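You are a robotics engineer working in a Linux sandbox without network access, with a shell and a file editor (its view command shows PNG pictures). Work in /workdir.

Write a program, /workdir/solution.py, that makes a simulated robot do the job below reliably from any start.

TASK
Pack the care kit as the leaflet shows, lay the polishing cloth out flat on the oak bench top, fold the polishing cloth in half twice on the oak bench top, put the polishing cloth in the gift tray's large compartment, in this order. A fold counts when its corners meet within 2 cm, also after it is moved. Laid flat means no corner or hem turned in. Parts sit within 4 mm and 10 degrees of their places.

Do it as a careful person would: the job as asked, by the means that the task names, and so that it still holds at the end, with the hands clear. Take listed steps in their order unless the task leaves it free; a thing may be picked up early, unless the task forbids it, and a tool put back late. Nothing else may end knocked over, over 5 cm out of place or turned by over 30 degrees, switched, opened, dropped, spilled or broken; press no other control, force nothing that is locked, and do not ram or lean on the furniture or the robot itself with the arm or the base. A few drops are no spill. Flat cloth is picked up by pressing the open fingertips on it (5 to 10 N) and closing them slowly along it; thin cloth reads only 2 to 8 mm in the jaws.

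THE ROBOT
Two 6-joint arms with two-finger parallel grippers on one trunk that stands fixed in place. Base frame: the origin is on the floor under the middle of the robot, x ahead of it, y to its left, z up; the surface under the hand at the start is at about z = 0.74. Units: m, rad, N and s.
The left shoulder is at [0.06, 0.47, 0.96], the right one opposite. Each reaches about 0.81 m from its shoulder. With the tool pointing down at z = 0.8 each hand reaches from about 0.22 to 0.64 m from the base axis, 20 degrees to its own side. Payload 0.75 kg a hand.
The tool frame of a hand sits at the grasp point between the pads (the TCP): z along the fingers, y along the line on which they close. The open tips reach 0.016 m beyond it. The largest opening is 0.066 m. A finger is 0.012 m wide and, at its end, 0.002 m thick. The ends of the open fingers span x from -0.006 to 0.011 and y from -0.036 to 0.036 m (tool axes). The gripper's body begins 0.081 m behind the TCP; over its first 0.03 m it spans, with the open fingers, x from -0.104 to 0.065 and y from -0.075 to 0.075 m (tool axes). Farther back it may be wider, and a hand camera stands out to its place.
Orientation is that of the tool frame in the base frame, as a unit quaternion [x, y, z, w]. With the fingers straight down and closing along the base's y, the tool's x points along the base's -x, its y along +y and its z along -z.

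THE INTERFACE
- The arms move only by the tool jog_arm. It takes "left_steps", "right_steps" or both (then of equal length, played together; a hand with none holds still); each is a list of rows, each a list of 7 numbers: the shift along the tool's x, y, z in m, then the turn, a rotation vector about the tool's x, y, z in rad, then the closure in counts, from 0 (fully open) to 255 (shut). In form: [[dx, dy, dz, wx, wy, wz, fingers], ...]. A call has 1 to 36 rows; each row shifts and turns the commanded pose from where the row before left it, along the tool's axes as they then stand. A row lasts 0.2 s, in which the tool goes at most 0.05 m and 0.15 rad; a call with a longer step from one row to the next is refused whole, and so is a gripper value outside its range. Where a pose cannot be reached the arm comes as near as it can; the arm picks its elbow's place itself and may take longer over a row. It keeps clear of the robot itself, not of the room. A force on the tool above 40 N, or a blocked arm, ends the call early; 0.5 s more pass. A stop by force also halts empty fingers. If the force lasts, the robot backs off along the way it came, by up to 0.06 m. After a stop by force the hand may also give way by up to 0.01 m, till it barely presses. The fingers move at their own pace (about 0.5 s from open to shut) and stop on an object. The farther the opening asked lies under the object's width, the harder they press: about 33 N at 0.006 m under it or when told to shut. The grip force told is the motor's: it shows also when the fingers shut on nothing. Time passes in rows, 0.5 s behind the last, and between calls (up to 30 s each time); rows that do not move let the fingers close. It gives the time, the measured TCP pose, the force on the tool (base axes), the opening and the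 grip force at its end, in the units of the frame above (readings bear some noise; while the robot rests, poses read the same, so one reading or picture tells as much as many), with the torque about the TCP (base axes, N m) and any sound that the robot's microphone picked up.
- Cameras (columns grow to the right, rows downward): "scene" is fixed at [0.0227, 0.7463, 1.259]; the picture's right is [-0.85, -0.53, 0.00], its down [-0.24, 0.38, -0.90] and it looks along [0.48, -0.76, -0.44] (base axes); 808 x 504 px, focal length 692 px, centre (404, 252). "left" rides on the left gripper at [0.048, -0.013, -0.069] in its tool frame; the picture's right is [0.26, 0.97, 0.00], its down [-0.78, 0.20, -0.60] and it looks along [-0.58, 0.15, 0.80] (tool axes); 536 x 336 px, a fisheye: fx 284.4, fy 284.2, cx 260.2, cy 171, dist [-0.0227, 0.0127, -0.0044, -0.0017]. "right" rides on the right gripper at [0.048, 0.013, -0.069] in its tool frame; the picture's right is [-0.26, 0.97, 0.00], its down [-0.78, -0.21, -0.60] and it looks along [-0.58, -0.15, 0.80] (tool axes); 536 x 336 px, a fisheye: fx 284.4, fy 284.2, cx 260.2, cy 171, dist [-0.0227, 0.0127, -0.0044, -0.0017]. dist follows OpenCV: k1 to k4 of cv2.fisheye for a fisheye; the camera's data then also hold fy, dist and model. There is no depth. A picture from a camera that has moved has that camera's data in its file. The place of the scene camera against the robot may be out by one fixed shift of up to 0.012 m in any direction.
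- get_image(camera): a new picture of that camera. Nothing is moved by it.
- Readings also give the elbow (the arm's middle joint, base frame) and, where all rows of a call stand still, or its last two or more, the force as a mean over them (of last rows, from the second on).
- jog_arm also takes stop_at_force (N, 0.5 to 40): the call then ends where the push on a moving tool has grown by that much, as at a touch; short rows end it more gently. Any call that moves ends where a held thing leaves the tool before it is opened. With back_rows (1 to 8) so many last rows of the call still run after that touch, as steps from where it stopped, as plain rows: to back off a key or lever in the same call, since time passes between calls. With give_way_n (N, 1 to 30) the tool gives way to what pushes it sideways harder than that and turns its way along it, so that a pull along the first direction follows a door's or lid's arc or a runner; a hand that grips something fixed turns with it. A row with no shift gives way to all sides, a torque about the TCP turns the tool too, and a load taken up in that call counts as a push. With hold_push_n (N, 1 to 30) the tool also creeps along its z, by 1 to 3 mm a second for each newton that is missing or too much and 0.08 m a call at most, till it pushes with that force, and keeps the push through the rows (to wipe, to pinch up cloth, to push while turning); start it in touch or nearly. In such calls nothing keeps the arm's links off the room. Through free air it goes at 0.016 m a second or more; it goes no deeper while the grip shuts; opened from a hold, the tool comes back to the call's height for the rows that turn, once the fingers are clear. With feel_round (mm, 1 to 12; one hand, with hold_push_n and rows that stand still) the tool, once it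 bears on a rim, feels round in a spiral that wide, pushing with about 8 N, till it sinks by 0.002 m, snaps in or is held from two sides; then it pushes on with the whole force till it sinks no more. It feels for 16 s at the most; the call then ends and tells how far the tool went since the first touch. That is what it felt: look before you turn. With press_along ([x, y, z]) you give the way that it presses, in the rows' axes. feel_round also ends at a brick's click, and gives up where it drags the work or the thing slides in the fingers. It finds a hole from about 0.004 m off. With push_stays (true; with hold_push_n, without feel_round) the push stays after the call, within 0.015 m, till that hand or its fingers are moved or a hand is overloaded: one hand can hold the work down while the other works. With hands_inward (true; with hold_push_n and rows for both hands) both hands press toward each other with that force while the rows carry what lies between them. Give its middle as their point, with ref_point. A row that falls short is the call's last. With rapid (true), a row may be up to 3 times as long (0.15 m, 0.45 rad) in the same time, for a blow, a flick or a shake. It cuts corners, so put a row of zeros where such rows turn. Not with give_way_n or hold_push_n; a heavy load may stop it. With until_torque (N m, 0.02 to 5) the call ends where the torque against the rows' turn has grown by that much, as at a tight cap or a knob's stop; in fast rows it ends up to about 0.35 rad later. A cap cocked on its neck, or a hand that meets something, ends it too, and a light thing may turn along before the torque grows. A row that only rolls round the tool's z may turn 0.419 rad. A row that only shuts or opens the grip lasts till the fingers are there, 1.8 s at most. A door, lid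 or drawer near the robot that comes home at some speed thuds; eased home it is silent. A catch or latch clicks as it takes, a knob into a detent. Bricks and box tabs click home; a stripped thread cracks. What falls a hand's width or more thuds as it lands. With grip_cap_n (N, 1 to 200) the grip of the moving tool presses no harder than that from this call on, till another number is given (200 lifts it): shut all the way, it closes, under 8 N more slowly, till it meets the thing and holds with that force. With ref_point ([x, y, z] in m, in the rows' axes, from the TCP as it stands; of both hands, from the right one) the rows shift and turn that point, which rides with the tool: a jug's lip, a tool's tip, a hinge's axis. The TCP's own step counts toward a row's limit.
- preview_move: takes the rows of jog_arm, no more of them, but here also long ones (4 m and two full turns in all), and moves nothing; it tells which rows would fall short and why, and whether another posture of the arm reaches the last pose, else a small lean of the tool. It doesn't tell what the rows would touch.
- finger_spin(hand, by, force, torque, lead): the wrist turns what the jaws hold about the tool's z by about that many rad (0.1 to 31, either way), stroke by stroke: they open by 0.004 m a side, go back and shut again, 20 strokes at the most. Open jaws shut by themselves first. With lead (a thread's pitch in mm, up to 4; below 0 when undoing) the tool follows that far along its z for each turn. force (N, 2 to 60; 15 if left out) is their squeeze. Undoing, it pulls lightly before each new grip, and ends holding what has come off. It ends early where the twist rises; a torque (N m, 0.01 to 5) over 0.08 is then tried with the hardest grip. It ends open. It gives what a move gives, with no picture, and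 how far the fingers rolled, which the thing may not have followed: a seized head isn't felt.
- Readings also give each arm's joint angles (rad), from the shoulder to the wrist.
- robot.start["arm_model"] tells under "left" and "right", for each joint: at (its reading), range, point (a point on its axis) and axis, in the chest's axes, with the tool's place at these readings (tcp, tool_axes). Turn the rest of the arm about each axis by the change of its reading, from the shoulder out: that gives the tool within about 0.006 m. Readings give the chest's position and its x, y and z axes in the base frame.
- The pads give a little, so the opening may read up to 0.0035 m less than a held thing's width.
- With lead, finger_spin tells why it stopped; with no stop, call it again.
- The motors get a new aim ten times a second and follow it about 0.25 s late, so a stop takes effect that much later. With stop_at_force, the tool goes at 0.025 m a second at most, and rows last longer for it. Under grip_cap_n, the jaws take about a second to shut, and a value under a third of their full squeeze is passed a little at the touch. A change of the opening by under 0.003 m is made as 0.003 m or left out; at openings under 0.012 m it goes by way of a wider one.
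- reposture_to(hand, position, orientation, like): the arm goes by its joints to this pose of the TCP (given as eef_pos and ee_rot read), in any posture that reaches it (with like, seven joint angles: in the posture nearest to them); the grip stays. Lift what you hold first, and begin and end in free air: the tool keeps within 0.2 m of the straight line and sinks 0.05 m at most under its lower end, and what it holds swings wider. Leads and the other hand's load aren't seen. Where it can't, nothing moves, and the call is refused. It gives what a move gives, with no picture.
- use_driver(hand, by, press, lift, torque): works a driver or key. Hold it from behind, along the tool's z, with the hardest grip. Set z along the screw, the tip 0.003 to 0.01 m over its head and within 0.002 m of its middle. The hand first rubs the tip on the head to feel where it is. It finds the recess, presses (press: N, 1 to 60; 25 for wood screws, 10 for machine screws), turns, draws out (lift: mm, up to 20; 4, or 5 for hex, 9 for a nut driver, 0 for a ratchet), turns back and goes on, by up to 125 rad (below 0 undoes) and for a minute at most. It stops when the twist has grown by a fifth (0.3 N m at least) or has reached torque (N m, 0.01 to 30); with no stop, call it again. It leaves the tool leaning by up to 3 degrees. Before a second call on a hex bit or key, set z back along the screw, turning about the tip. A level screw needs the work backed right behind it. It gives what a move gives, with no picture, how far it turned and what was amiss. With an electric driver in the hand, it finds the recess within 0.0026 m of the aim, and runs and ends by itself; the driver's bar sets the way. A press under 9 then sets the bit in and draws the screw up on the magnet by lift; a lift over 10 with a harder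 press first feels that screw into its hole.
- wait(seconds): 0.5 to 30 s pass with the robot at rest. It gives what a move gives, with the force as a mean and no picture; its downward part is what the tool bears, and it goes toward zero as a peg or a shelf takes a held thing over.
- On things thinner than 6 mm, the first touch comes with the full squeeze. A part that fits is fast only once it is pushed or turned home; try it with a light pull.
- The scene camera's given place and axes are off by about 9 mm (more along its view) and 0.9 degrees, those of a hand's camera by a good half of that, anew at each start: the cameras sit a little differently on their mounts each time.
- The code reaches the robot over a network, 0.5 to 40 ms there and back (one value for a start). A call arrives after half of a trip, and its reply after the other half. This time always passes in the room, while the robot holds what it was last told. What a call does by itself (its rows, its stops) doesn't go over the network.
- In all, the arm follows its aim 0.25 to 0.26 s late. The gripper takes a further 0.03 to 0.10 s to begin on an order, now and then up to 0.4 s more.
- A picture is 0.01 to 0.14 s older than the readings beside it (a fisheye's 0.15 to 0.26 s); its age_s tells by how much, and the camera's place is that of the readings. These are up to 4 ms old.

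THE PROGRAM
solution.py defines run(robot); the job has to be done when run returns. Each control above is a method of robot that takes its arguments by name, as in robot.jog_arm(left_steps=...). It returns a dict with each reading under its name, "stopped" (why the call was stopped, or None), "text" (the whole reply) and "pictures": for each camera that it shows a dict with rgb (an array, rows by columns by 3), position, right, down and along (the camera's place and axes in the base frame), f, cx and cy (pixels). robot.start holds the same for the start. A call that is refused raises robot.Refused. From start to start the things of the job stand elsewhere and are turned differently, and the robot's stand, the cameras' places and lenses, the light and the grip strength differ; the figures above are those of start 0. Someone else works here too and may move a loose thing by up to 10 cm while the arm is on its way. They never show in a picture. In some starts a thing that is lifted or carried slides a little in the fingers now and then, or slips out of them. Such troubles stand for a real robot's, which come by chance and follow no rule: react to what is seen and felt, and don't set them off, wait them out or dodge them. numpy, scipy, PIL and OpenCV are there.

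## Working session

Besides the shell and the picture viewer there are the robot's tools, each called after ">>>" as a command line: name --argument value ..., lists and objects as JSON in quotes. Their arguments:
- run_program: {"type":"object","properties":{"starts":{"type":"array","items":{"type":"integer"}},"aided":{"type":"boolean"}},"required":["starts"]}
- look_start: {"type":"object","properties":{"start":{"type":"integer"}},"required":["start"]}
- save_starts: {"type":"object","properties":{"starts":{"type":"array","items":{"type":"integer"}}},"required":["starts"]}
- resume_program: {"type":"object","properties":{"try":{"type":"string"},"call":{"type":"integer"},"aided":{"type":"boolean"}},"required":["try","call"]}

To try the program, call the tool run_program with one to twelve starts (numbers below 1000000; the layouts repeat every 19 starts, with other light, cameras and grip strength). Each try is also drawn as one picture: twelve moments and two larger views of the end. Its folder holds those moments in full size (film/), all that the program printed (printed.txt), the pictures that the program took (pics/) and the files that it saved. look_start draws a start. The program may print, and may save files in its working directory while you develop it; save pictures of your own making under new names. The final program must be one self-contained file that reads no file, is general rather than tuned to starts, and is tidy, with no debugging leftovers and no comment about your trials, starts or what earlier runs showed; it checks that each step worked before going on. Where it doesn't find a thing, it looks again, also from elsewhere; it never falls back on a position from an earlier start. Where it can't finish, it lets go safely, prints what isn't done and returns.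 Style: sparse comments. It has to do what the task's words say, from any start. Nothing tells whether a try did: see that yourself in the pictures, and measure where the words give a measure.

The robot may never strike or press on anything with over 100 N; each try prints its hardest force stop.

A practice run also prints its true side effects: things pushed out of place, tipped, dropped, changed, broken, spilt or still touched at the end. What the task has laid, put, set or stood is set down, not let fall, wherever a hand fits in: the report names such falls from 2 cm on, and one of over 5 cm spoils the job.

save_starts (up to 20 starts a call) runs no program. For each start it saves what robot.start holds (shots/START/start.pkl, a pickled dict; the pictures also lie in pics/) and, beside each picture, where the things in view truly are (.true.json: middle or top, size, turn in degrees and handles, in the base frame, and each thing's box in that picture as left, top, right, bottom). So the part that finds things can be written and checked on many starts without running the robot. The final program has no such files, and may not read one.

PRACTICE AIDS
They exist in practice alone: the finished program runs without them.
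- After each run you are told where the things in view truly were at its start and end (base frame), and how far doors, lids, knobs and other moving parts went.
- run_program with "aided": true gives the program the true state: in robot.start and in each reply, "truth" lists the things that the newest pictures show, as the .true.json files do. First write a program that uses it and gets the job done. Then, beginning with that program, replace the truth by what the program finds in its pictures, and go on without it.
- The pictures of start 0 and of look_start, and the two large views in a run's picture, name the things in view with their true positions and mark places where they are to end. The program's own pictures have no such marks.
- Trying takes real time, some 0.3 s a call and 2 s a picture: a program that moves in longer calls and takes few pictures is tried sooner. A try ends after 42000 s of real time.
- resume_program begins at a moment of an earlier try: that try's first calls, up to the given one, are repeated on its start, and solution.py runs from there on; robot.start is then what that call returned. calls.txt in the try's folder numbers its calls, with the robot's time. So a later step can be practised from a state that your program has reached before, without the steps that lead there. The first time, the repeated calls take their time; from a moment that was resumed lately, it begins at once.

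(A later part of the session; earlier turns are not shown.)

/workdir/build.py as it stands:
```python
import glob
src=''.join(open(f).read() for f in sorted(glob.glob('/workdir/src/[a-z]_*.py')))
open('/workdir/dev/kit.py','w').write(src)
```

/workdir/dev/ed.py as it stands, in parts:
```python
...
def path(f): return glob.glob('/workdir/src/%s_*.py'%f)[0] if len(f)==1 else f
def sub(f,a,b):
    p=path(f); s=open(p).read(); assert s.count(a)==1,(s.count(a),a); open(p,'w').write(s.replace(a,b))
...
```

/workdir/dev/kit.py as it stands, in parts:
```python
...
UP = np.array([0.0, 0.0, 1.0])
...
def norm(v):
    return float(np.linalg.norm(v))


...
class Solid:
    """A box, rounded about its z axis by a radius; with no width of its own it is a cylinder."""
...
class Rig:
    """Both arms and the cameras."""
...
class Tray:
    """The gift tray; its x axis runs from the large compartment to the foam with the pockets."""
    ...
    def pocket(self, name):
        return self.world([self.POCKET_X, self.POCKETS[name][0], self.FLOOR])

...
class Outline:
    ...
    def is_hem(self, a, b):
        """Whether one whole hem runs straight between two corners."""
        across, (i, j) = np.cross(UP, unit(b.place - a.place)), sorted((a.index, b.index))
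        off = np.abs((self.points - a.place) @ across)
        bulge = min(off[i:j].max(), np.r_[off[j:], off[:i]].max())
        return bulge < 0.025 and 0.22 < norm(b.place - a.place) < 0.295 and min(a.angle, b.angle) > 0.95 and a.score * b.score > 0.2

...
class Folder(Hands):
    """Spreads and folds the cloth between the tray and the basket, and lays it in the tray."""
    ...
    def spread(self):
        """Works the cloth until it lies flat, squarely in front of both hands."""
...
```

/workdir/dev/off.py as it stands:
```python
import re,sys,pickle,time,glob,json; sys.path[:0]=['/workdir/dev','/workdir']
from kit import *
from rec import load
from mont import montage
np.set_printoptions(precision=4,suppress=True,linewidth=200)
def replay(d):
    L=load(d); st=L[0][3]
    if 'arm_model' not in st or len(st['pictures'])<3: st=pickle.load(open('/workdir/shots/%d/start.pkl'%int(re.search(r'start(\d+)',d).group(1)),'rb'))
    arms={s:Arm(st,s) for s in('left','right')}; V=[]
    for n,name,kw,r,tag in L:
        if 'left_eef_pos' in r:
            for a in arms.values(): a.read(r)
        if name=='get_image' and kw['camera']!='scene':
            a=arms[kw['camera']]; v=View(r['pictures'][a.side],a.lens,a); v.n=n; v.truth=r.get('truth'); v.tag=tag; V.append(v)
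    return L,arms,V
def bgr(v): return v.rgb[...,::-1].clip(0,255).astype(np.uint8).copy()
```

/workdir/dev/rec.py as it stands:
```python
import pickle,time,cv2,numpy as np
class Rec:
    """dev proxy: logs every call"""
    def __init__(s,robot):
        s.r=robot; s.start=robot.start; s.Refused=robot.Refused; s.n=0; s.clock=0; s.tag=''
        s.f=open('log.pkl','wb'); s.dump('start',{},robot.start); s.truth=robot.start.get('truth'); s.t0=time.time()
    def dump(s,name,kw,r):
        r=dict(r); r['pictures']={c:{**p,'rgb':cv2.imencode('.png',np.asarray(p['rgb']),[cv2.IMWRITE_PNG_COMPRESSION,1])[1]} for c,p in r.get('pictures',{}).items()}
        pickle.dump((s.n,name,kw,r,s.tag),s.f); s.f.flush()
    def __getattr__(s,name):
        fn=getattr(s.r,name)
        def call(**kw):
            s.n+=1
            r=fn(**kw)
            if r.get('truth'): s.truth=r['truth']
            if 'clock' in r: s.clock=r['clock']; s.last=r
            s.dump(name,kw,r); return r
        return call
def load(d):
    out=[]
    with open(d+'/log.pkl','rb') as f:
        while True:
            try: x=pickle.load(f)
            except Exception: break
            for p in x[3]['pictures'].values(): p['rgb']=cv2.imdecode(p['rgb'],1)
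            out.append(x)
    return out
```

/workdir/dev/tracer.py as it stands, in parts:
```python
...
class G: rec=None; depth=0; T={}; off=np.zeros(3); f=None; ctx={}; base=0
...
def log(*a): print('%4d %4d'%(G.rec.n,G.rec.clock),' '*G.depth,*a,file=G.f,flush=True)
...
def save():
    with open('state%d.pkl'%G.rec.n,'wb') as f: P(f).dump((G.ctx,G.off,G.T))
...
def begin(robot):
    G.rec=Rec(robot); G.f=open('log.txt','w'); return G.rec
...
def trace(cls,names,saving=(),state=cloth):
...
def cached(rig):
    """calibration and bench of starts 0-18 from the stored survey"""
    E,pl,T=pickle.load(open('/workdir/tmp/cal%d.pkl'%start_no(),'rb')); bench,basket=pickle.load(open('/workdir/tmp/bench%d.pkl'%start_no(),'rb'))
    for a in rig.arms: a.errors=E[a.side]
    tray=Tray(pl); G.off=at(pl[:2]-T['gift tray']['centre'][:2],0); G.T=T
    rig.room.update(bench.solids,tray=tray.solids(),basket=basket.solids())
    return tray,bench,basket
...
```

```bash
cd /workdir && sed -n 148,222p src/l_folder.py && cat dev/x_cloth.py dev/tracer.py dev/ed.py dev/acts.sh
```

```text
            self.rig.grip([arm], 0.024, 3)
            self.lift(arm, rise=0.06)
        raise Trouble("the basket cannot be moved")

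    def draw_out(self):
        """Pinches the cloth at the basket's wall and draws it over that wall, so that two corners trail behind."""
        arm, leave = self.main, -self.out
        self.move_basket(Basket(self.spot(0.19, 0.49), 0.0))
        middle, R = self.basket.place, downward(bearing(leave), 0.4)
        for depth in (0.06, 0.05, 0.04):
            self.hover(arm, middle + depth * leave, R, 0.04, 0.03)
            self.touch(arm, middle + depth * leave, R, 0.04, 0.007)
            if self.pinch(arm):
                self.last_seen, self.tail = middle + 0.3 * leave, -leave
                self.rig.move({arm: [self.over(arm, middle + far * leave, height, R) for far, height in (
                    (depth, 0.08), (0.135, 0.08), (0.215, 0.03), (0.395, 0.02), (0.395, 0.012))]}, 0.1)
                return self.let_go(arm)
            self.let_go(arm, rise=0.09)
        raise Trouble("the cloth cannot be pinched in the basket")

    def turn(self, outline, to, by):
        """Slides and turns the cloth under the open fingertips."""
        arm, yaw = self.main, bearing(outline.centre - self.main.chain.shoulder) - by / 2
        self.hover(arm, outline.centre, downward(yaw))
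        self.touch(arm, outline.centre, downward(yaw), OPEN)
        count = int(max(abs(by) / 0.09, norm(to - outline.centre) / 0.012)) + 3
        self.press(arm, [(tip_pose(outline.centre + t * (to - outline.centre), 0.003, downward(yaw + t * by)), OPEN)
                         for t in np.r_[0, np.linspace(0, 1, count), 1]], 3)
        self.lift(arm)
        self.last_seen, self.tail = to, rz(0.8 * by) @ self.tail

    def take_middle(self, place, floor):
        """Pinches the cloth with both fingers on it, at a place or as near to it as there is room."""
        arm, yaw = self.main, -self.side * math.pi / 2
        for step, way in itertools.product((0.0, 0.015, 0.03), np.arange(4) * math.pi / 2):
            for _, R in self.stances(arm, [place + step * heading(way)], [yaw, 0.0], 0.04, 0.8, floor):
                self.hover(arm, place + step * heading(way), R, 0.04, 0.03)
                self.touch(arm, place + step * heading(way), R, 0.04, floor + 0.002)
                if self.pinch(arm):
                    return
                raise Trouble("the cloth cannot be pinched")
        raise Trouble("the hand has no room at the cloth")

    def make_way(self, poses):
        """Moves the helping hand, with its hold on the cloth, as little as leaves the other one room for some poses."""
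        arm, rig, joints = self.helper, self.rig, [self.main.solve(*pose) for pose in poses]
        if min(rig.apart(arm, arm.goal, q) for q in joints) > 0.02:
            return
        options = itertools.product(np.arange(0, 0.15, 0.02), (0.03, 0.05, 0.07, 0.1), (0.4, 0.7, 1.0))
        for aside, height, lean in sorted(options, key=lambda o: math.hypot(o[0], o[1]) + 0.02 * o[2]):
            R = rot(np.cross(self.out, UP) * lean) @ arm.upright()
            poses = [(arm.aim()[0] + 0.025 * UP, arm.aim()[1]), self.over(arm, arm.tips() - aside * self.out, height, R)]
            track = arm.track([(p, arm.leaning(p, R, 0.004)) for p, R in poses], pieces=6)
            if track and min(rig.apart(arm, track[-1], q) for q in joints) > 0.02 and all(
                    q[4] > 0.1 and rig.arm_gap(arm, q) > 0.008 for q in track[5:]):
                return rig.follow({arm: track}, 0.1)
        raise Trouble("the hands have no room side by side")

    def approach(self, arm, place, R, opening, alone):
        if not alone:
            self.make_way([tip_pose(place, height, R) for height in (0.0, 0.03, 0.065)])
        self.hover(arm, place, R, opening, alone=alone)

    def take_corner(self, arm, outline, corner, alone=True):
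        """Pinches a corner from its two sides."""
        for depth in (0.023, 0.028, 0.034):
            yaws = sorted([bearing(corner.inward), bearing(-corner.inward)], key=abs)
            _, R = self.stance(arm, [corner.place + depth * corner.inward], yaws, 0.056, 0.8)
            self.approach(arm, corner.place + depth * corner.inward, R, 0.056, alone)
            if not outline.refresh(self.rig.look(arm)) and alone:
                raise Trouble("the cloth has moved")
            corner = outline.corner_near(corner.place, 0.04) or corner
            self.touch(arm, corner.place + depth * corner.inward, R, 0.056)
            if self.pinch(arm):
                return
import sys; sys.path[:0]=['/workdir/dev']
from tracer import *
trace(Folder,'see move_basket draw_out take_middle trail lay turn shift take_corner open_out spread recover take_hem first_fold second_fold take_spine stow',saving=('see',))
@guarded
def run(robot):
    rig=Rig(begin(robot)); tray,bench,basket=cached(rig)
    rig.room['parts']=[Solid(tray.pocket(n)+UP*h/2,np.eye(3),(0,0,h/2),rad) for n,rad,h in zip(Tray.POCKETS,(.01,.022,.015,.025,.01),(.064,.048,.076,.046,.064))]
    f=Folder(rig,tray,bench,basket,-1); G.ctx=dict(f=f,home=basket,quiet=('basket',))
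    f.last_seen=basket.place
    f.first_fold(f.spread())
    f.second_fold(f.see(.3))
    f.stow(f.see(.25))
    f.see(.25)
    f.move_basket(basket)
"""dev harness: traces kit methods into log.txt, saves states for resuming"""
import sys,os,re,time,pickle,functools,traceback,io; sys.path[:0]=['/workdir/dev']
import kit
from kit import *
from rec import Rec
np.set_printoptions(precision=4,suppress=True,linewidth=200)
class G: rec=None; depth=0; T={}; off=np.zeros(3); f=None; ctx={}; base=0
def mm(v): return np.round(np.asarray(v)*1000).astype(int).tolist()
def log(*a): print('%4d %4d'%(G.rec.n,G.rec.clock),' '*G.depth,*a,file=G.f,flush=True)
def truth(n):
    for t in G.rec.truth or []: G.T[t['name']]=t
    return G.T.get(n)
def cloth():
    c=truth('polishing cloth')
    return '' if not c else '%s %.2f'%(str(mm(np.array(c['own_corners'])+G.off-[0,0,.74])).replace(' ',''),c['lies_open'])
def start_no(): return int(re.search(r'start(\d+)',os.getcwd()).group(1))
class P(pickle.Pickler):
    def persistent_id(s,o):
        if isinstance(o,Rec): return 'rec'
        if isinstance(o,View): return 'view'
kit.Lens.__getstate__=lambda s:{k:v for k,v in s.__dict__.items() if k!='grid'}
def _set(s,d): s.__dict__.update(d); s.grid=s.rays(np.dstack(np.meshgrid(np.arange(s.shape[1]),np.arange(s.shape[0]))))
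kit.Lens.__setstate__=_set
class U(pickle.Unpickler):
    def persistent_load(s,k): return G.rec if k=='rec' else None
def save():
    with open('state%d.pkl'%G.rec.n,'wb') as f: P(f).dump((G.ctx,G.off,G.T))
def restore(d,n):
    G.ctx,G.off,G.T=U(open('/workdir/runs/%s/state%d.pkl'%(d,n),'rb')).load(); G.rec.n=n; return G.ctx
def begin(robot):
    G.rec=Rec(robot); G.f=open('log.txt','w'); return G.rec
def brief(r):
    if isinstance(r,Outline): return 'share %.2f'%r.share+(' c%s short %d '%(mm(r.centre[:2]),r.shortfall()[0]*1000)+' '.join('(%d,%d a%.1f s%.1f)'%(*mm(c.place[:2]),c.angle,c.score) for c in r.corners) if r.share>.04 else '')
    if isinstance(r,Basket): return '%s %.0f'%(mm(r.place[:2]),math.degrees(r.yaw))
    if isinstance(r,np.ndarray): return str(mm(r)) if r.size<4 else ''
    if isinstance(r,Arm): return r.side
    if isinstance(r,(bool,np.bool_,str)): return str(r)
    if isinstance(r,float): return '%.3f'%r
    if hasattr(r,'brief'): return r.brief()
    return ''
def trace(cls,names,saving=(),state=cloth):
    for n in names.split():
        def w(fn,n=n):
            @functools.wraps(fn)
            def g(s,*a,**k):
                if n in saving: save()
                n0=G.rec.n; G.depth+=1; tag=G.rec.tag; G.rec.tag=n
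                try: r=fn(s,*a,**k)
                except Exception as e:
                    G.depth-=1; G.rec.tag=tag; log('%s@%d'%(n,n0),'RAISED',repr(e)[:110]); raise
                G.depth-=1; G.rec.tag=tag; log('%s@%d'%(n,n0),brief(a[0]) if a and isinstance(a[0],(Arm,str)) else '',brief(r),'w%.1f/%.1f'%tuple(x.width*1000 for x in s.rig.arms),state()); return r
            return g
        setattr(cls,n,w(getattr(cls,n)))
_follow=Rig.follow
def follow(s,tracks,*a,**k):
    for arm,t in tracks.items():
        t=[arm.goal]+list(t)
        if len(t)==2: t=list(np.linspace(t[0],t[1],6))
        t=t[::max(1,len(t)//12)]+t[-1:]
        pts=np.vstack([p+np.vstack([finger_points(round(arm.width,3)),HAND_BODY])@R.T for p,R in map(arm.pose,t)])
        for n,so in s.room.items():
            if n not in('bench','unseen') and so and n not in G.ctx.get('quiet',()):
                g=min(x.gaps(pts).min() for x in so)
                if g<.003: log('  near',arm.side,n,round(g*1000))
    T={a:[a.goal]+list(tracks.get(a,[a.goal]*len(next(iter(tracks.values()))))) for a in s.arms}
    g=min(s.apart(s.left,a,b) for a,b in list(zip(T[s.left],T[s.right]))[::3])
    if g<0: log('  arms apart',round(g*1000))
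    try: return _follow(s,tracks,*a,**k)
    except Stopped as e: log('  stopped',str(e)[:100]); raise
Rig.follow=follow
def guarded(fn):
    def run(robot):
        try: fn(robot)
        except Exception as ex:
            log('EXC',repr(ex),[(f.name,f.lineno) for f in traceback.extract_tb(ex.__traceback__) if f.name!='g'][1:])
    return run
def cached(rig):
    """calibration and bench of starts 0-18 from the stored survey"""
    E,pl,T=pickle.load(open('/workdir/tmp/cal%d.pkl'%start_no(),'rb')); bench,basket=pickle.load(open('/workdir/tmp/bench%d.pkl'%start_no(),'rb'))
    for a in rig.arms: a.errors=E[a.side]
    tray=Tray(pl); G.off=at(pl[:2]-T['gift tray']['centre'][:2],0); G.T=T
    rig.room.update(bench.solids,tray=tray.solids(),basket=basket.solids())
    return tray,bench,basket
def resume(robot,d,n,call=None):
    begin(robot); c=restore(d,n); rig=c['f'].rig
    if call:
        G.rec.n=call
        for a in rig.arms: a.read(robot.start); a.rest(); a.opening=0 if a.width<.02 else a.width
    return c
def pic(*cs):
    for c in cs or ['scene']: G.rec.get_image(camera=c)
    log('pic',*[mm(a.tips()-[0,0,.74]) for a in G.ctx['f'].rig.arms],cloth())
def stepwise(rig,*cs):
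    mv=rig.move
    def move(paths,*a,**k):
        for i in range(len(next(iter(paths.values())))):
            mv({x:p[i:i+1] for x,p in paths.items()},*a,**k); pic(*cs)
    rig.move=move
"""ed.sub(file,old,new); ed.fn(file,name,new_source) replaces a def (method or function)"""
import re,glob
def path(f): return glob.glob('/workdir/src/%s_*.py'%f)[0] if len(f)==1 else f
def sub(f,a,b):
    p=path(f); s=open(p).read(); assert s.count(a)==1,(s.count(a),a); open(p,'w').write(s.replace(a,b))
def fn(f,name,new):
    p=path(f); L=open(p).read().split('\n')
    I=[i for i,l in enumerate(L) if re.match(r'\s*(def|class) %s\b'%name,l)]; assert len(I)==1,(name,I); i=I[0]
    ind=len(L[i])-len(L[i].lstrip()); j=i+1
    while j<len(L) and (not L[j].strip() or len(L[j])-len(L[j].lstrip())>ind): j+=1
    while not L[j-1].strip(): j-=1
    while L[i-1].strip().startswith('@'): i-=1
    new=new.strip('\n').split('\n') if new.strip() else []
    if not new:
        while not L[i-1].strip(): i-=1
    open(p,'w').write('\n'.join(L[:i]+new+L[j:]))
for d in /workdir/runs/$1; do echo -n "${d##*start}: "; sed -e 's/ w[0-9.]*\/[0-9.]* \[\[.*\]\]//' -e 's/ c\[.*short \([0-9]*\).*)/ sh\1/' -e 's/^ *[0-9]* *[0-9]* *//' -e 's/share//; s/RAISED/!/; s/stopped in row.*hand)://; s/; the commanded.*//' $d/log.txt | grep -v "^open_out@[0-9]* *[0-9.]*$" | cut -c1-${2:-70} | tr '\n' ';' | tr -s ' '; echo; done
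```

```bash
cd /workdir && cat src/c_arm.py src/d_rig.py && cat dev/x3.py dev/sees.py
```

```text
class Trouble(Exception):
    """A step cannot go on as planned."""


def shell(low, high, step=0.014):
    """Points on the edges of a box and on its face toward the fingertips."""
    axes = [np.linspace(a, b, math.ceil((b - a) / step) + 1) for a, b in zip(low, high)]
    points = np.array(list(itertools.product(*axes)))
    outer = np.isclose(points, low) | np.isclose(points, high)
    return points[(outer.sum(1) >= 2) | np.isclose(points[:, 2], high[2])]


HAND_BODY = np.vstack([shell((-0.022, -0.075, -0.108), (0.024, 0.075, -0.081)),
                       shell((-0.104, -0.022, -0.138), (-0.06, 0.022, -0.101)),
                       shell((0.035, -0.025, -0.1), (0.065, 0.025, -0.073)),
                       shell((-0.022, -0.03, -0.2), (0.022, 0.03, -0.125), 0.03)])
HAND_BALLS = np.array([[0, y, z] for y in (-0.055, -0.02, 0.02, 0.055) for z in (-0.095, -0.055)]
                      + [[0, -0.02, -0.012], [0, 0.02, -0.012], [-0.08, 0, -0.118], [-0.04, 0, -0.12],
                         [0.045, 0, -0.085], [0, 0, -0.135], [0, 0, -0.17]])
TIPS = np.array([0.0035, 0.0, TIP])


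@functools.lru_cache(maxsize=None)
def finger_points(width):
    depths = (0, 0.006, 0.012, 0.02, 0.028, 0.036, 0.045, 0.055, 0.065, 0.075)
    return np.vstack([finger_section(width, side, d) for side in (-1, 1) for d in depths])


def tip_pose(xy, height, R):
    """The tool's pose with its fingertips at a height over a place on the bench."""
    return at(xy, BENCH_Z + height + 0.005 * abs(R[2, 0])) - R @ TIPS, R


class Arm:
    """One arm and its camera. `errors` holds joint offsets, joint sag, and the camera's shift and turn."""
    SPREAD = np.array([0.03, 0.015, 0.015, 0.06, 0.03, 0.02] + [0.002, 0.002, 0.002] + [0.005] * 3 + [0.006] * 3)
    LAG = np.array([0.002, 0.019, 0.006, 0.0015, 0.003, 0.001])

    def __init__(self, start, side):
        self.side = side
        self.chain = Chain(start["arm_model"][side], np.array(start["chest position"]))
        self.outward = math.copysign(1.0, self.chain.shoulder[1])
        self.errors = np.zeros(len(self.SPREAD))
        self.read(start)
        self.rest()
        self.opening, self.load = OPEN, np.zeros((0, 3))
        picture, (p, R) = start["pictures"][side], self.chain.pose(self.q)
        axes = np.column_stack([picture[k] for k in ("right", "down", "along")])
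        self.nominal_mount = R.T @ (picture["position"] - p), Rotation.from_matrix(R.T @ axes).as_matrix()
        self.lens, self.gains = Lens(picture), np.ones(3, np.float32)

    def read(self, reply):
        q = self.chain.joints(reply[self.side + "_joint angles"])
        miss = np.array(reply[self.side + "_eef_pos"]) - self.chain.pose(q)[0]
        J = self.chain.jacobian(q)[:3]
        self.q = q + J.T @ np.linalg.solve(J @ J.T + 0.01 * np.eye(3), miss)
        self.width = reply[self.side + "_width"]
        self.force = np.array(reply[self.side + "_ft_force"])

    def rest(self):
        """Takes the measured pose as the commanded one."""
        self.goal, self.lead, self.command = self.q.copy(), np.zeros(6), self.chain.pose(self.q)

    def astray(self):
        (p, R), (wanted, facing) = self.pose(), self.aim()
        return norm(p - wanted) > 0.03 or norm(rotvec(R.T @ facing)) > 0.2

    def offsets(self, q, errors):
        bend = np.array([0, math.sin(q[1] + self.chain.crook), math.sin(q[1] + q[2]) - 1, math.sin(q[3]), 0, 0])
        return errors[:6] + bend * np.r_[0, errors[6:9], 0, 0]

    def pose(self, q=None, errors=None):
        q = self.q if q is None else q
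        return self.chain.pose(q + self.offsets(q, self.errors if errors is None else errors))

    def aim(self):
        return self.pose(self.goal)

    def solve(self, p, R, slack=0.0):
        q = self.chain.solve(p, R, slack)
        return None if q is None else q - self.offsets(q, self.errors)

    def leaning(self, p, R, slack=0.012):
        """R, leant away from the shoulder as little as brings the place p into reach."""
        axis = unit(np.cross(at(p - self.chain.shoulder, 0), UP))
        for lean in np.arange(0, 1.3, 0.02):
            leant = rot(axis * lean) @ R
            if self.chain.solve(p, leant, slack) is not None:
                return leant
        return R

    def track(self, poses, q=None, pieces=12):
        """Joint angles along straight lines through the poses, or None where the arm cannot follow."""
        q, track = self.goal if q is None else q, []
        p0, R0 = self.pose(q)
        for p, R in poses:
            turn = rotvec(R0.T @ R)
            for t in np.arange(1, pieces + 1) / pieces:
                before, q = q, self.solve(p0 + t * (p - p0), R0 @ rot(turn * t))
                if q is None or np.abs(q - before).max() > 1.2:
                    return None
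                track.append(q)
            p0, R0 = p, R
        return track

    def tips(self):
        p, R = self.pose()
        return p + R @ TIPS

    def upright(self, share=1.0):
        """The tool's orientation with a share of its lean taken out."""
        R = self.aim()[1]
        return blend(R, swing(R[:, 2], -UP) @ R, share)

    def balls(self, q):
        """The middles of balls of 0.035 m radius that cover the arm and the hand."""
        points, _, p, R = self.chain.links(q + self.offsets(q, self.errors))
        return np.vstack([np.linspace(points[1], points[2], 6)[2:], np.linspace(points[2], points[3], 9)[1:],
                          p + HAND_BALLS @ R.T])

    def mount(self, errors=None):
        e = self.errors if errors is None else errors
        return self.nominal_mount[0] + e[9:12], rot(e[12:15]) @ self.nominal_mount[1]

    def camera(self, q, errors=None):
        (p, R), (m, M) = self.pose(q, errors), self.mount(errors)
        return p + R @ m, R @ M

    def clear_pixels(self, width):
        """The part of the hand camera's picture that its own fingers leave free."""
        clear = (self.lens.grid[..., 2] > 0.5).astype(np.uint8)
        clear[[0, -1]] = clear[:, [0, -1]] = 0
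        m, M = self.mount()
        for side in (-1, 1):
            tip, middle, back = (finger_section(width, side, d) for d in (0.0, 0.046, 0.075))
            bulge = np.array([[0, 0, 0], [0, side * 0.014, 0]] * 2)
            for solid in (np.vstack([tip, middle]), np.vstack([middle + bulge, back + bulge * 0.3])):
                t = np.linspace(0, 1, 6)[:, None, None, None]
                points = (solid[:, None] * t + solid[None] * (1 - t)).reshape(-1, 3)
                hull = cv2.convexHull(np.round(self.lens.pixels((points - m) @ M)).astype(np.int32))
                cv2.fillConvexPoly(clear, hull, 0)
        return cv2.erode(clear, disc(2))

    def facing(self, target, distance, R, ray=(-0.3, 0.0, 0.95)):
        """The tool's place from which its camera has the target ahead of the fingertips."""
        return np.asarray(target, float) - R @ (unit(ray) * distance + self.mount()[0])

    def row(self, q, opening):
        """The jog row to joint angles q; it leads each joint by what its friction holds back."""
        change = np.clip(self.lead + 10 * (q - self.goal), -self.LAG, self.LAG) - self.lead
        p0, R0 = self.command
        for share in (1.0, 0.5, 0.2, 0.0):
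            p1, R1 = self.chain.pose(q + self.lead + share * change)
            if norm(p1 - p0) < 0.049:
                break
        shift, turn = R0.T @ (p1 - p0), rotvec(R0.T @ R1)
        shift, turn = shift / max(1.0, norm(shift) / 0.0495), turn / max(1.0, norm(turn) / 0.148)
        self.goal, self.lead, self.opening = q, self.lead + share * change, opening
        self.command = p0 + R0 @ shift, R0 @ rot(turn)
        return [*map(float, shift), *map(float, turn), round(255 * (1 - opening / OPEN))]


class Stopped(Trouble):
    """The robot ended a move early."""


class Rig:
    """Both arms and the cameras."""

    def __init__(self, robot):
        self.robot = robot
        self.left, self.right = self.arms = Arm(robot.start, "left"), Arm(robot.start, "right")
        self.scene_lens = Lens(robot.start["pictures"]["scene"])
        self.room = {"bench": [Solid((0.7, 0, BENCH_Z - 0.1), np.eye(3), (0.6, 1.0, 0.1))],
                     "trunk": [Solid((0, 0, 0.7), np.eye(3), (0.17, 0.6, 0.135))]}

    def other(self, arm):
        return self.right if arm is self.left else self.left

    def look(self, arm=None):
        name = arm.side if arm else "scene"
        return View(self.robot.get_image(camera=name)["pictures"][name], arm.lens if arm else self.scene_lens, arm)

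    def play(self, rows, trust=0.5, **options):
        """Runs jog rows; `trust` is how much of the miss at the end is put down to the commanded pose."""
        count = len(next(iter(rows.values())))
        for i in range(0, count, 36):
            try:
                reply = self.robot.jog_arm(**{a.side + "_steps": r[i:i + 36] for a, r in rows.items()}, **options)
            except self.robot.Refused as refusal:
                reply = dict(self.robot.wait(seconds=0.5), stopped=str(refusal))
            for arm in self.arms:
                arm.read(reply)
            astray = i + 36 >= count and trust and any(arm.astray() for arm in rows)
            if reply["stopped"] or astray:
                for arm in rows:
                    arm.rest()
                raise Stopped(reply["stopped"] or "an arm has not got to its goal")
        for arm in rows:
            arm.command = arm.chain.pose(arm.goal + arm.lead + trust * (arm.q - arm.goal))

    def follow(self, tracks, speed=0.2, opening=None, still=0, **options):
        """Moves along tracks of joint angles, of one length for both arms, at a limited pace."""
        tracks = {a: np.vstack([a.goal] + list(t)) for a, t in tracks.items()}
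        cost = 1e-6
        for arm, track in tracks.items():
            poses = [arm.chain.pose(q) for q in track]
            cost = np.maximum(cost, [max(norm(b[0] - a[0]) / min(0.2 * speed, 0.042), norm(rotvec(a[1].T @ b[1])) / 0.12)
                                     for a, b in zip(poses, poses[1:])])
            cost = np.maximum(cost, np.abs(np.diff(track, axis=0)).max(1) / 0.14)
        clock = np.r_[0, np.cumsum(cost)]
        times = np.linspace(0, clock[-1], math.ceil(clock[-1]) + 1)[1:]
        if clock[-1] > 2 and speed > 0.05:
            times = np.r_[0.3 * times[0], times[:-1], clock[-1] - 0.3 * times[0], clock[-1]]
        rows = {}
        for arm, track in tracks.items():
            steps = np.column_stack([np.interp(times, clock, column) for column in track.T])
            width = arm.opening if opening is None else opening
            rows[arm] = [arm.row(q, width) for q in list(steps) + [steps[-1]] * still]
        self.play(rows, **options)

    def move(self, paths, speed=0.2, **options):
        """Moves tools in straight lines through lists of poses."""
        tracks = {arm: arm.track(poses) for arm, poses in paths.items()}
        if any(track is None for track in tracks.values()):
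            raise Trouble("a pose is out of reach")
        self.follow(tracks, speed, **options)

    def home_in(self, arm, pose, point):
        """Comes down to a pose until a point of the tool reads true; friction then acts alike on the way on down."""
        p, R = pose
        q, back = arm.solve(p, R), arm.solve(p + 0.008 * UP, R)
        if q is None or back is None:
            raise Trouble("a pose is out of reach")
        back += 0.004 * np.sign(back - q)
        for _ in range(4):
            self.play({arm: [arm.row(k, arm.opening) for k in (back, back, (back + q) / 2, q, q)]}, trust=0.6)
            place, facing = arm.pose()
            if norm((place + facing @ point - p - R @ point) * (1, 1, 0.25)) < 0.0011:
                return

    def push(self, arm, rows, force, **options):
        """Runs rows while the tool bears down with a force."""
        with contextlib.suppress(Stopped):
            self.play({arm: rows}, trust=0, hold_push_n=force, press_along=(-arm.aim()[1][2]).tolist(), **options)
            arm.goal = arm.q.copy()
            p, R = arm.chain.pose(arm.q + arm.lead)
            arm.command = p - 0.003 * UP, R

    def grip(self, arms, opening, rows=1, **options):
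        steps = {a: [a.row(a.goal, w) for w in np.linspace(a.opening, opening, rows + 1)[1:]] for a in arms}
        self.play(steps, trust=0.0, **options)

    def gap(self, points, ignore=()):
        """The least distance from points to the known things in the room."""
        return min(solid.gaps(points).min() for name, solids in self.room.items() if name not in ignore
                   for solid in solids)

    def hand_gap(self, pose, opening, ignore=(), touch=()):
        """The room round a hand at a pose; its fingers alone may touch the things named in `touch`."""
        p, R = pose
        return min(self.gap(p + finger_points(round(opening, 3)) @ R.T, (*ignore, *touch)),
                   self.gap(p + HAND_BODY @ R.T, ignore) - 0.003)

    def arm_gap(self, arm, q, opening=None):
        (p, R), opening = arm.pose(q), arm.opening if opening is None else opening
        points = np.vstack([finger_points(round(opening, 3)), HAND_BODY, arm.load])
        return min(self.gap(p + points @ R.T), self.gap(arm.balls(q)[3:12]) - 0.03)

    def apart(self, arm, q, other_q=None):
        other = self.other(arm)
        offsets = arm.balls(q)[:, None] - other.balls(other.goal if other_q is None else other_q)
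        return float(np.linalg.norm(offsets, axis=-1).min()) - 0.07

    def route(self, arm, q, opening):
        """Joint angles by which the arm gets to q clear of the room and the other arm, or None."""
        def raised(q, z, pull):
            p, R = arm.pose(q)
            p = at(p - pull * unit(at(p - arm.chain.shoulder, 0)), max(z, p[2]))
            lifted = arm.solve(p, arm.leaning(p, R))
            return q if lifted is None or np.abs(lifted - q).max() > 1.2 else lifted

        def clear(way):
            track = np.vstack([np.linspace(a, b, int(np.abs((b - a) * [1, 1, 1, 0.4, 0.4, 0.2]).max() / 0.04) + 2)[1:]
                               for a, b in zip(way, way[1:])])
            for k in track:
                p = arm.pose(k)[0]
                need = min([0.018] + [gap - 0.003 + 0.1 * max(0.0, norm(p - place) - 0.04) for place, gap in ends])
                if self.arm_gap(arm, k, opening) < need or self.apart(arm, k) < between:
                    return None
            return track
        ends = [(arm.pose(k)[0], self.arm_gap(arm, k, opening)) for k in (arm.goal, q)]
        between = min(0.015, self.apart(arm, arm.goal) - 0.003)
        for z, pull in ((0, 0), (0.84, 0), (0.87, 0), (0.9, 0), (0.93, 0), (0.96, 0.06), (0.87, 0.15), (1.05, 0.04), (1.05, 0.15)):
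            track = clear([arm.goal, raised(arm.goal, z, pull), raised(q, z, pull), q] if z else [arm.goal, q])
            if track is not None:
                return track
        return None

    def go(self, arm, q, opening=None, speed=0.2, alone=True, **options):
        """Takes an arm through free air to joint angles q; if it works alone, the other one makes way."""
        if q is None:
            raise Trouble("a pose is out of reach")
        widest = max(arm.opening, opening or 0.0, arm.width)
        track = self.route(arm, q, widest)
        if track is None and alone:
            self.park(self.other(arm))
            track = self.route(arm, q, widest)
        if track is None:
            raise Trouble(f"there is no free way for the {arm.side} arm")
        self.follow({arm: track}, speed, opening, **options)

    def park(self, arm):
        q = arm.solve(arm.chain.shoulder + [0.27, -0.05 * arm.outward, 0.07], downward(0))
        if np.abs(q - arm.goal).max() > 0.1:
            self.go(arm, q, alone=False)
import sys; sys.path[:0]=['/workdir/dev']
from tracer import *
trace(Folder,'see move_basket draw_out drag lay take_hem turn take_corner trail',saving=('see',))
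@guarded
def run(robot):
    k=start_no(); c=resume(robot,'042_start%d'%k,{5:68,8:68,9:66}[k]); f=c['f']; rig=f.rig; arm=f.main
    c['b']=f.move_basket(c['b'],Basket(f.spot(.47,.45),0.))
    o=f.see(); n0,n1,f0,f1=f.corners(o)
    if k==5:
        f.drag(arm,f1+.03*unit(o.centre-f1),f1+[.07,0,0]); o=f.see()
    else:
        s=o.centre+.09*f.out; f.drag(arm,s,s+[-.04,-.2,0]); f.last_seen=o.centre+[-.04,-.2,0]; o=f.see()
    f.shift(o,f.spot(.17,.185)-o.centre); o=f.see()
    for i in range(2):
        n0,n1,f0,f1=f.corners(o); al=unit(n1-n0); inw=np.cross(UP,al)
        f.take_hem(f.helper,o,n0+.035*al,inw,bearing(al)); f.take_hem(arm,o,n1-.035*al,inw,bearing(al),alone=False)
        w=norm(arm.tips()-f.helper.tips()); log('span',w)
        f.lay(max(w,.195)); o=f.see(); f.shift(o,f.spot(.18,.185)-o.centre); o=f.see()
"""sees.py cols run:first:count ... : plan views of the cloth at each see"""
from off import *
import re,tracer
ims=[];lab=[]; cols=int(sys.argv[1]); W=1500
for spec in sys.argv[2:]:
  pat,a,n=spec.split(':'); a=list(map(int,a.split(','))); n=int(n)
  for d in sorted(glob.glob('/workdir/runs/'+pat.replace('_','_start'))):
    L,arms,V=replay(d)
    ctx=tracer.U(open(sorted(glob.glob(d+'/state*.pkl'),key=len)[-1],'rb')).load(); off=ctx[1]; f=ctx[0]['f']
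    for x in f.rig.arms: arms[x.side].errors=x.errors
    plan=Plan(f.spot(-.04,.42)[:2],f.spot(.4,-.02)[:2],.44*cols/W)
    M=[m for m in (re.match(r'\s*(\d+)\s+\d+\s+see@(\d+)',l) for l in open(d+'/log.txt')) if m]
    for m in [m for x in a for m in [m for m in M if int(m.group(2))>=x][:n]]:
            vs=[v for v in V if int(m.group(2))<v.n<=int(m.group(1))]; im=np.zeros(plan.shape+(3,))
            if not vs: continue
            for v in vs+[vs[min(1,len(vs)-1)]]:
                v.update(); c,s=plan.lay(v,.742); im[s]=c[s]
            im=(255*(im.clip(0,230)/230)**.8)[...,::-1].astype(np.uint8).copy()
            for t in v.truth or []:
                if t['name']=='polishing cloth':
                    for i,p in enumerate(t['own_corners']): cv2.circle(im,tuple(plan.cells(v.on_plane(v.pixels(p+off),.742)).astype(int).tolist()),3,[(0,0,255),(0,255,0),(255,255,0),(0,255,255)][i],1)
            for x,y,s in re.findall(r'\((\d+),(-?\d+) a\S+ s(\S+)\)',m.string):
                if float(s)>.3: cv2.drawMarker(im,tuple(plan.cells(np.array([int(x),int(y)])/1000).astype(int).tolist()),(0,0,0),cv2.MARKER_CROSS,5)
            ims.append(np.ascontiguousarray(im.transpose(1,0,2)[::-1,::-1])); lab.append(d.split('start')[1]+':'+m.group(2))
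montage(ims,'/workdir/tmp/m.png',cols,1,lab)
```

```bash
cd /workdir/dev && cat > a.py <<'E'
from ed import *
sub('k','0.22 < norm(b.place - a.place) < 0.295 and min(a.angle, b.angle) > 0.95','0.19 < norm(b.place - a.place) < 0.295 and min(a.angle, b.angle) > 0.75')
E
python3 a.py && cd .. && python3 build.py && cat dev/stub.py dev/rec.py && cat > dev/x_flat.py <<'E'
import sys; sys.path[:0]=['/workdir/dev']
from tracer import *
trace(Folder,'see move_basket draw_out take_middle trail lay turn shift take_corner open_out spread recover take_hem first_fold second_fold take_spine stow',saving=('see',))
_see=Folder.see
def see(s,*a,**k):
    if G.rec.clock>700: raise SystemError('time')
    return _see(s,*a,**k)
Folder.see=see
@guarded
def run(robot):
    rig=Rig(begin(robot)); tray,bench,basket=cached(rig)
    rig.room['parts']=[Solid(tray.pocket(n)+UP*h/2,np.eye(3),(0,0,h/2),rad) for n,rad,h in zip(Tray.POCKETS,(.01,.022,.015,.025,.01),(.064,.048,.076,.046,.064))]
    f=Folder(rig,tray,bench,basket,-1); G.ctx=dict(f=f,home=basket,quiet=('basket',))
    f.last_seen=basket.place
    G.ctx['o']=f.spread(); save(); log('FLAT')
E
cp dev/x_flat.py solution.py; grep -n "see@" runs/045_start0/log.txt | cut -c1-150 | tail -12
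```

```text
"""kinematic stand-in: make(k) -> rig,tray,bench,basket ; moves are perfect, problems are printed"""
from off import *
def mm(v): return np.round(np.asarray(v)*1000).astype(int).tolist()
def play(s,rows,trust=0,**o):
    for a in rows: a.q=a.goal.copy(); a.width=a.opening or .003
    s.rows=getattr(s,'rows',0)+len(next(iter(rows.values())))
Rig.play=play
_f=Rig.follow
def follow(s,tracks,*a,**k):
    n=len(next(iter(tracks.values())))
    T={x:np.array([x.goal]+list(tracks.get(x,[x.goal]*n))) for x in s.arms}
    if n==1: T={x:np.linspace(t[0],t[1],10) for x,t in T.items()}
    g=min(s.apart(s.left,p,q) for p,q in list(zip(T[s.left],T[s.right]))[::2]); s.worst['apart']=min(s.worst.get('apart',1),g)
    for arm in tracks:
        pts=np.vstack([p+np.vstack([finger_points(round(arm.width,3)),HAND_BODY])@R.T for p,R in map(arm.pose,T[arm][::2])])
        for nm,so in s.room.items():
            if nm!='bench' and so: s.worst[nm]=min(s.worst.get(nm,1),min(x.gaps(pts).min() for x in so))
        s.worst['pitch']=min(s.worst.get('pitch',9),np.abs(T[arm][:,4]).min()/10)
    return _f(s,tracks,*a,**k)
Rig.follow=follow
_t=Arm.track
def track(s,poses,q=None,pieces=12):
    r=_t(s,poses,q,pieces)
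    if r is None:
        i=next(i for i in range(len(poses)) if _t(s,poses[:i+1],q,pieces) is None); pre=_t(s,poses[:i],q,pieces)
        Arm.why=(s.side,i,mm(poses[i][0]),'from',(pre[-1] if pre else s.goal).round(2),'to',s.solve(*poses[i]))
    return r
Arm.track=track
def report(rig,lim=.006):
    w={k:round(v*1000) for k,v in rig.worst.items() if v<lim}; rig.worst={}; return w
def make(k):
    class R:
        Refused=KeyError
        start=pickle.load(open('/workdir/shots/%d/start.pkl'%k,'rb'))
    rig=Rig(R); rig.worst={}
    E,pl,T=pickle.load(open('/workdir/tmp/cal%d.pkl'%k,'rb')); bench,basket=pickle.load(open('/workdir/tmp/bench%d.pkl'%k,'rb'))
    for a in rig.arms: a.errors=E[a.side]
    tray=Tray(pl); rig.room.update(bench.solids,tray=tray.solids(),basket=basket.solids()); rig.T=T
    return rig,tray,bench,basket
def packed(rig,tray): rig.room['parts']=[Solid(tray.pocket(n)+UP*h/2,np.eye(3),(0,0,h/2),rad) for n,rad,h in zip(Tray.POCKETS,(.01,.022,.015,.025,.01),(.064,.048,.076,.046,.064))]
def put(arm,pose,opening=0.):
    arm.q=arm.solve(*pose); arm.rest(); arm.opening=opening; arm.width=opening or .003
import pickle,time,cv2,numpy as np
class Rec:
    """dev proxy: logs every call"""
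    def __init__(s,robot):
        s.r=robot; s.start=robot.start; s.Refused=robot.Refused; s.n=0; s.clock=0; s.tag=''
        s.f=open('log.pkl','wb'); s.dump('start',{},robot.start); s.truth=robot.start.get('truth'); s.t0=time.time()
    def dump(s,name,kw,r):
        r=dict(r); r['pictures']={c:{**p,'rgb':cv2.imencode('.png',np.asarray(p['rgb']),[cv2.IMWRITE_PNG_COMPRESSION,1])[1]} for c,p in r.get('pictures',{}).items()}
        pickle.dump((s.n,name,kw,r,s.tag),s.f); s.f.flush()
    def __getattr__(s,name):
        fn=getattr(s.r,name)
        def call(**kw):
            s.n+=1
            r=fn(**kw)
            if r.get('truth'): s.truth=r['truth']
            if 'clock' in r: s.clock=r['clock']; s.last=r
            s.dump(name,kw,r); return r
        return call
def load(d):
    out=[]
    with open(d+'/log.pkl','rb') as f:
        while True:
            try: x=pickle.load(f)
            except Exception: break
            for p in x[3]['pictures'].values(): p['rgb']=cv2.imdecode(p['rgb'],1)
            out.append(x)
    return out
1:   7   13   see@0  share 0.45 c[586, -425] short 74 (634,-539 a2.5 s0.0) (482,-491 a1.8 s0.8) (506,-332 a1.8 s0.8) (529,-314 a2.0 s0.4) (571,-320 a2
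4:  32   70   see@26  share 0.39 c[461, -237] short 123 (359,-336 a0.9 s0.8) (358,-250 a1.9 s0.5) (414,-126 a1.5 s1.0) (576,-292 a1.2 s1.0) w66.0/66.0
6:  50  104   see@44  share 0.39 c[461, -236] short 125 (361,-330 a0.9 s0.7) (358,-251 a1.9 s0.5) (415,-126 a1.5 s1.0) (460,-115 a2.6 s0.0) (489,-127 
8:  61  127    see@55  share 0.41 c[437, -172] short 123 (456,-315 a1.1 s0.9) (307,-104 a0.9 s1.0) (400,-70 a2.1 s0.1) (509,-89 a1.7 s0.8) (544,-119 a
13:  85  192   see@76  share 0.82 c[366, -231] short 33 (240,-360 a1.4 s1.0) (238,-101 a0.7 s0.9) (466,-81 a1.3 s1.0) (511,-344 a1.3 s1.0) w40.4/66.0 
15:  96  210   see@90  share 0.87 c[434, -212] short 22 (318,-349 a1.4 s1.0) (297,-86 a0.8 s1.0) (537,-57 a1.3 s1.0) (587,-324 a1.3 s1.0) w40.4/66.0 [
17: 109  239   see@101  share 0.92 c[442, -429] short 13 (324,-569 a1.6 s1.0) (298,-311 a1.3 s1.0) (560,-283 a1.4 s1.0) (597,-548 a1.2 s1.0) w40.4/66.
19: 120  260   see@114  share 0.92 c[430, -225] short 12 (315,-370 a1.5 s1.0) (283,-110 a1.4 s1.0) (553,-82 a1.3 s1.0) (581,-346 a1.2 s1.0) w40.4/65.7
```

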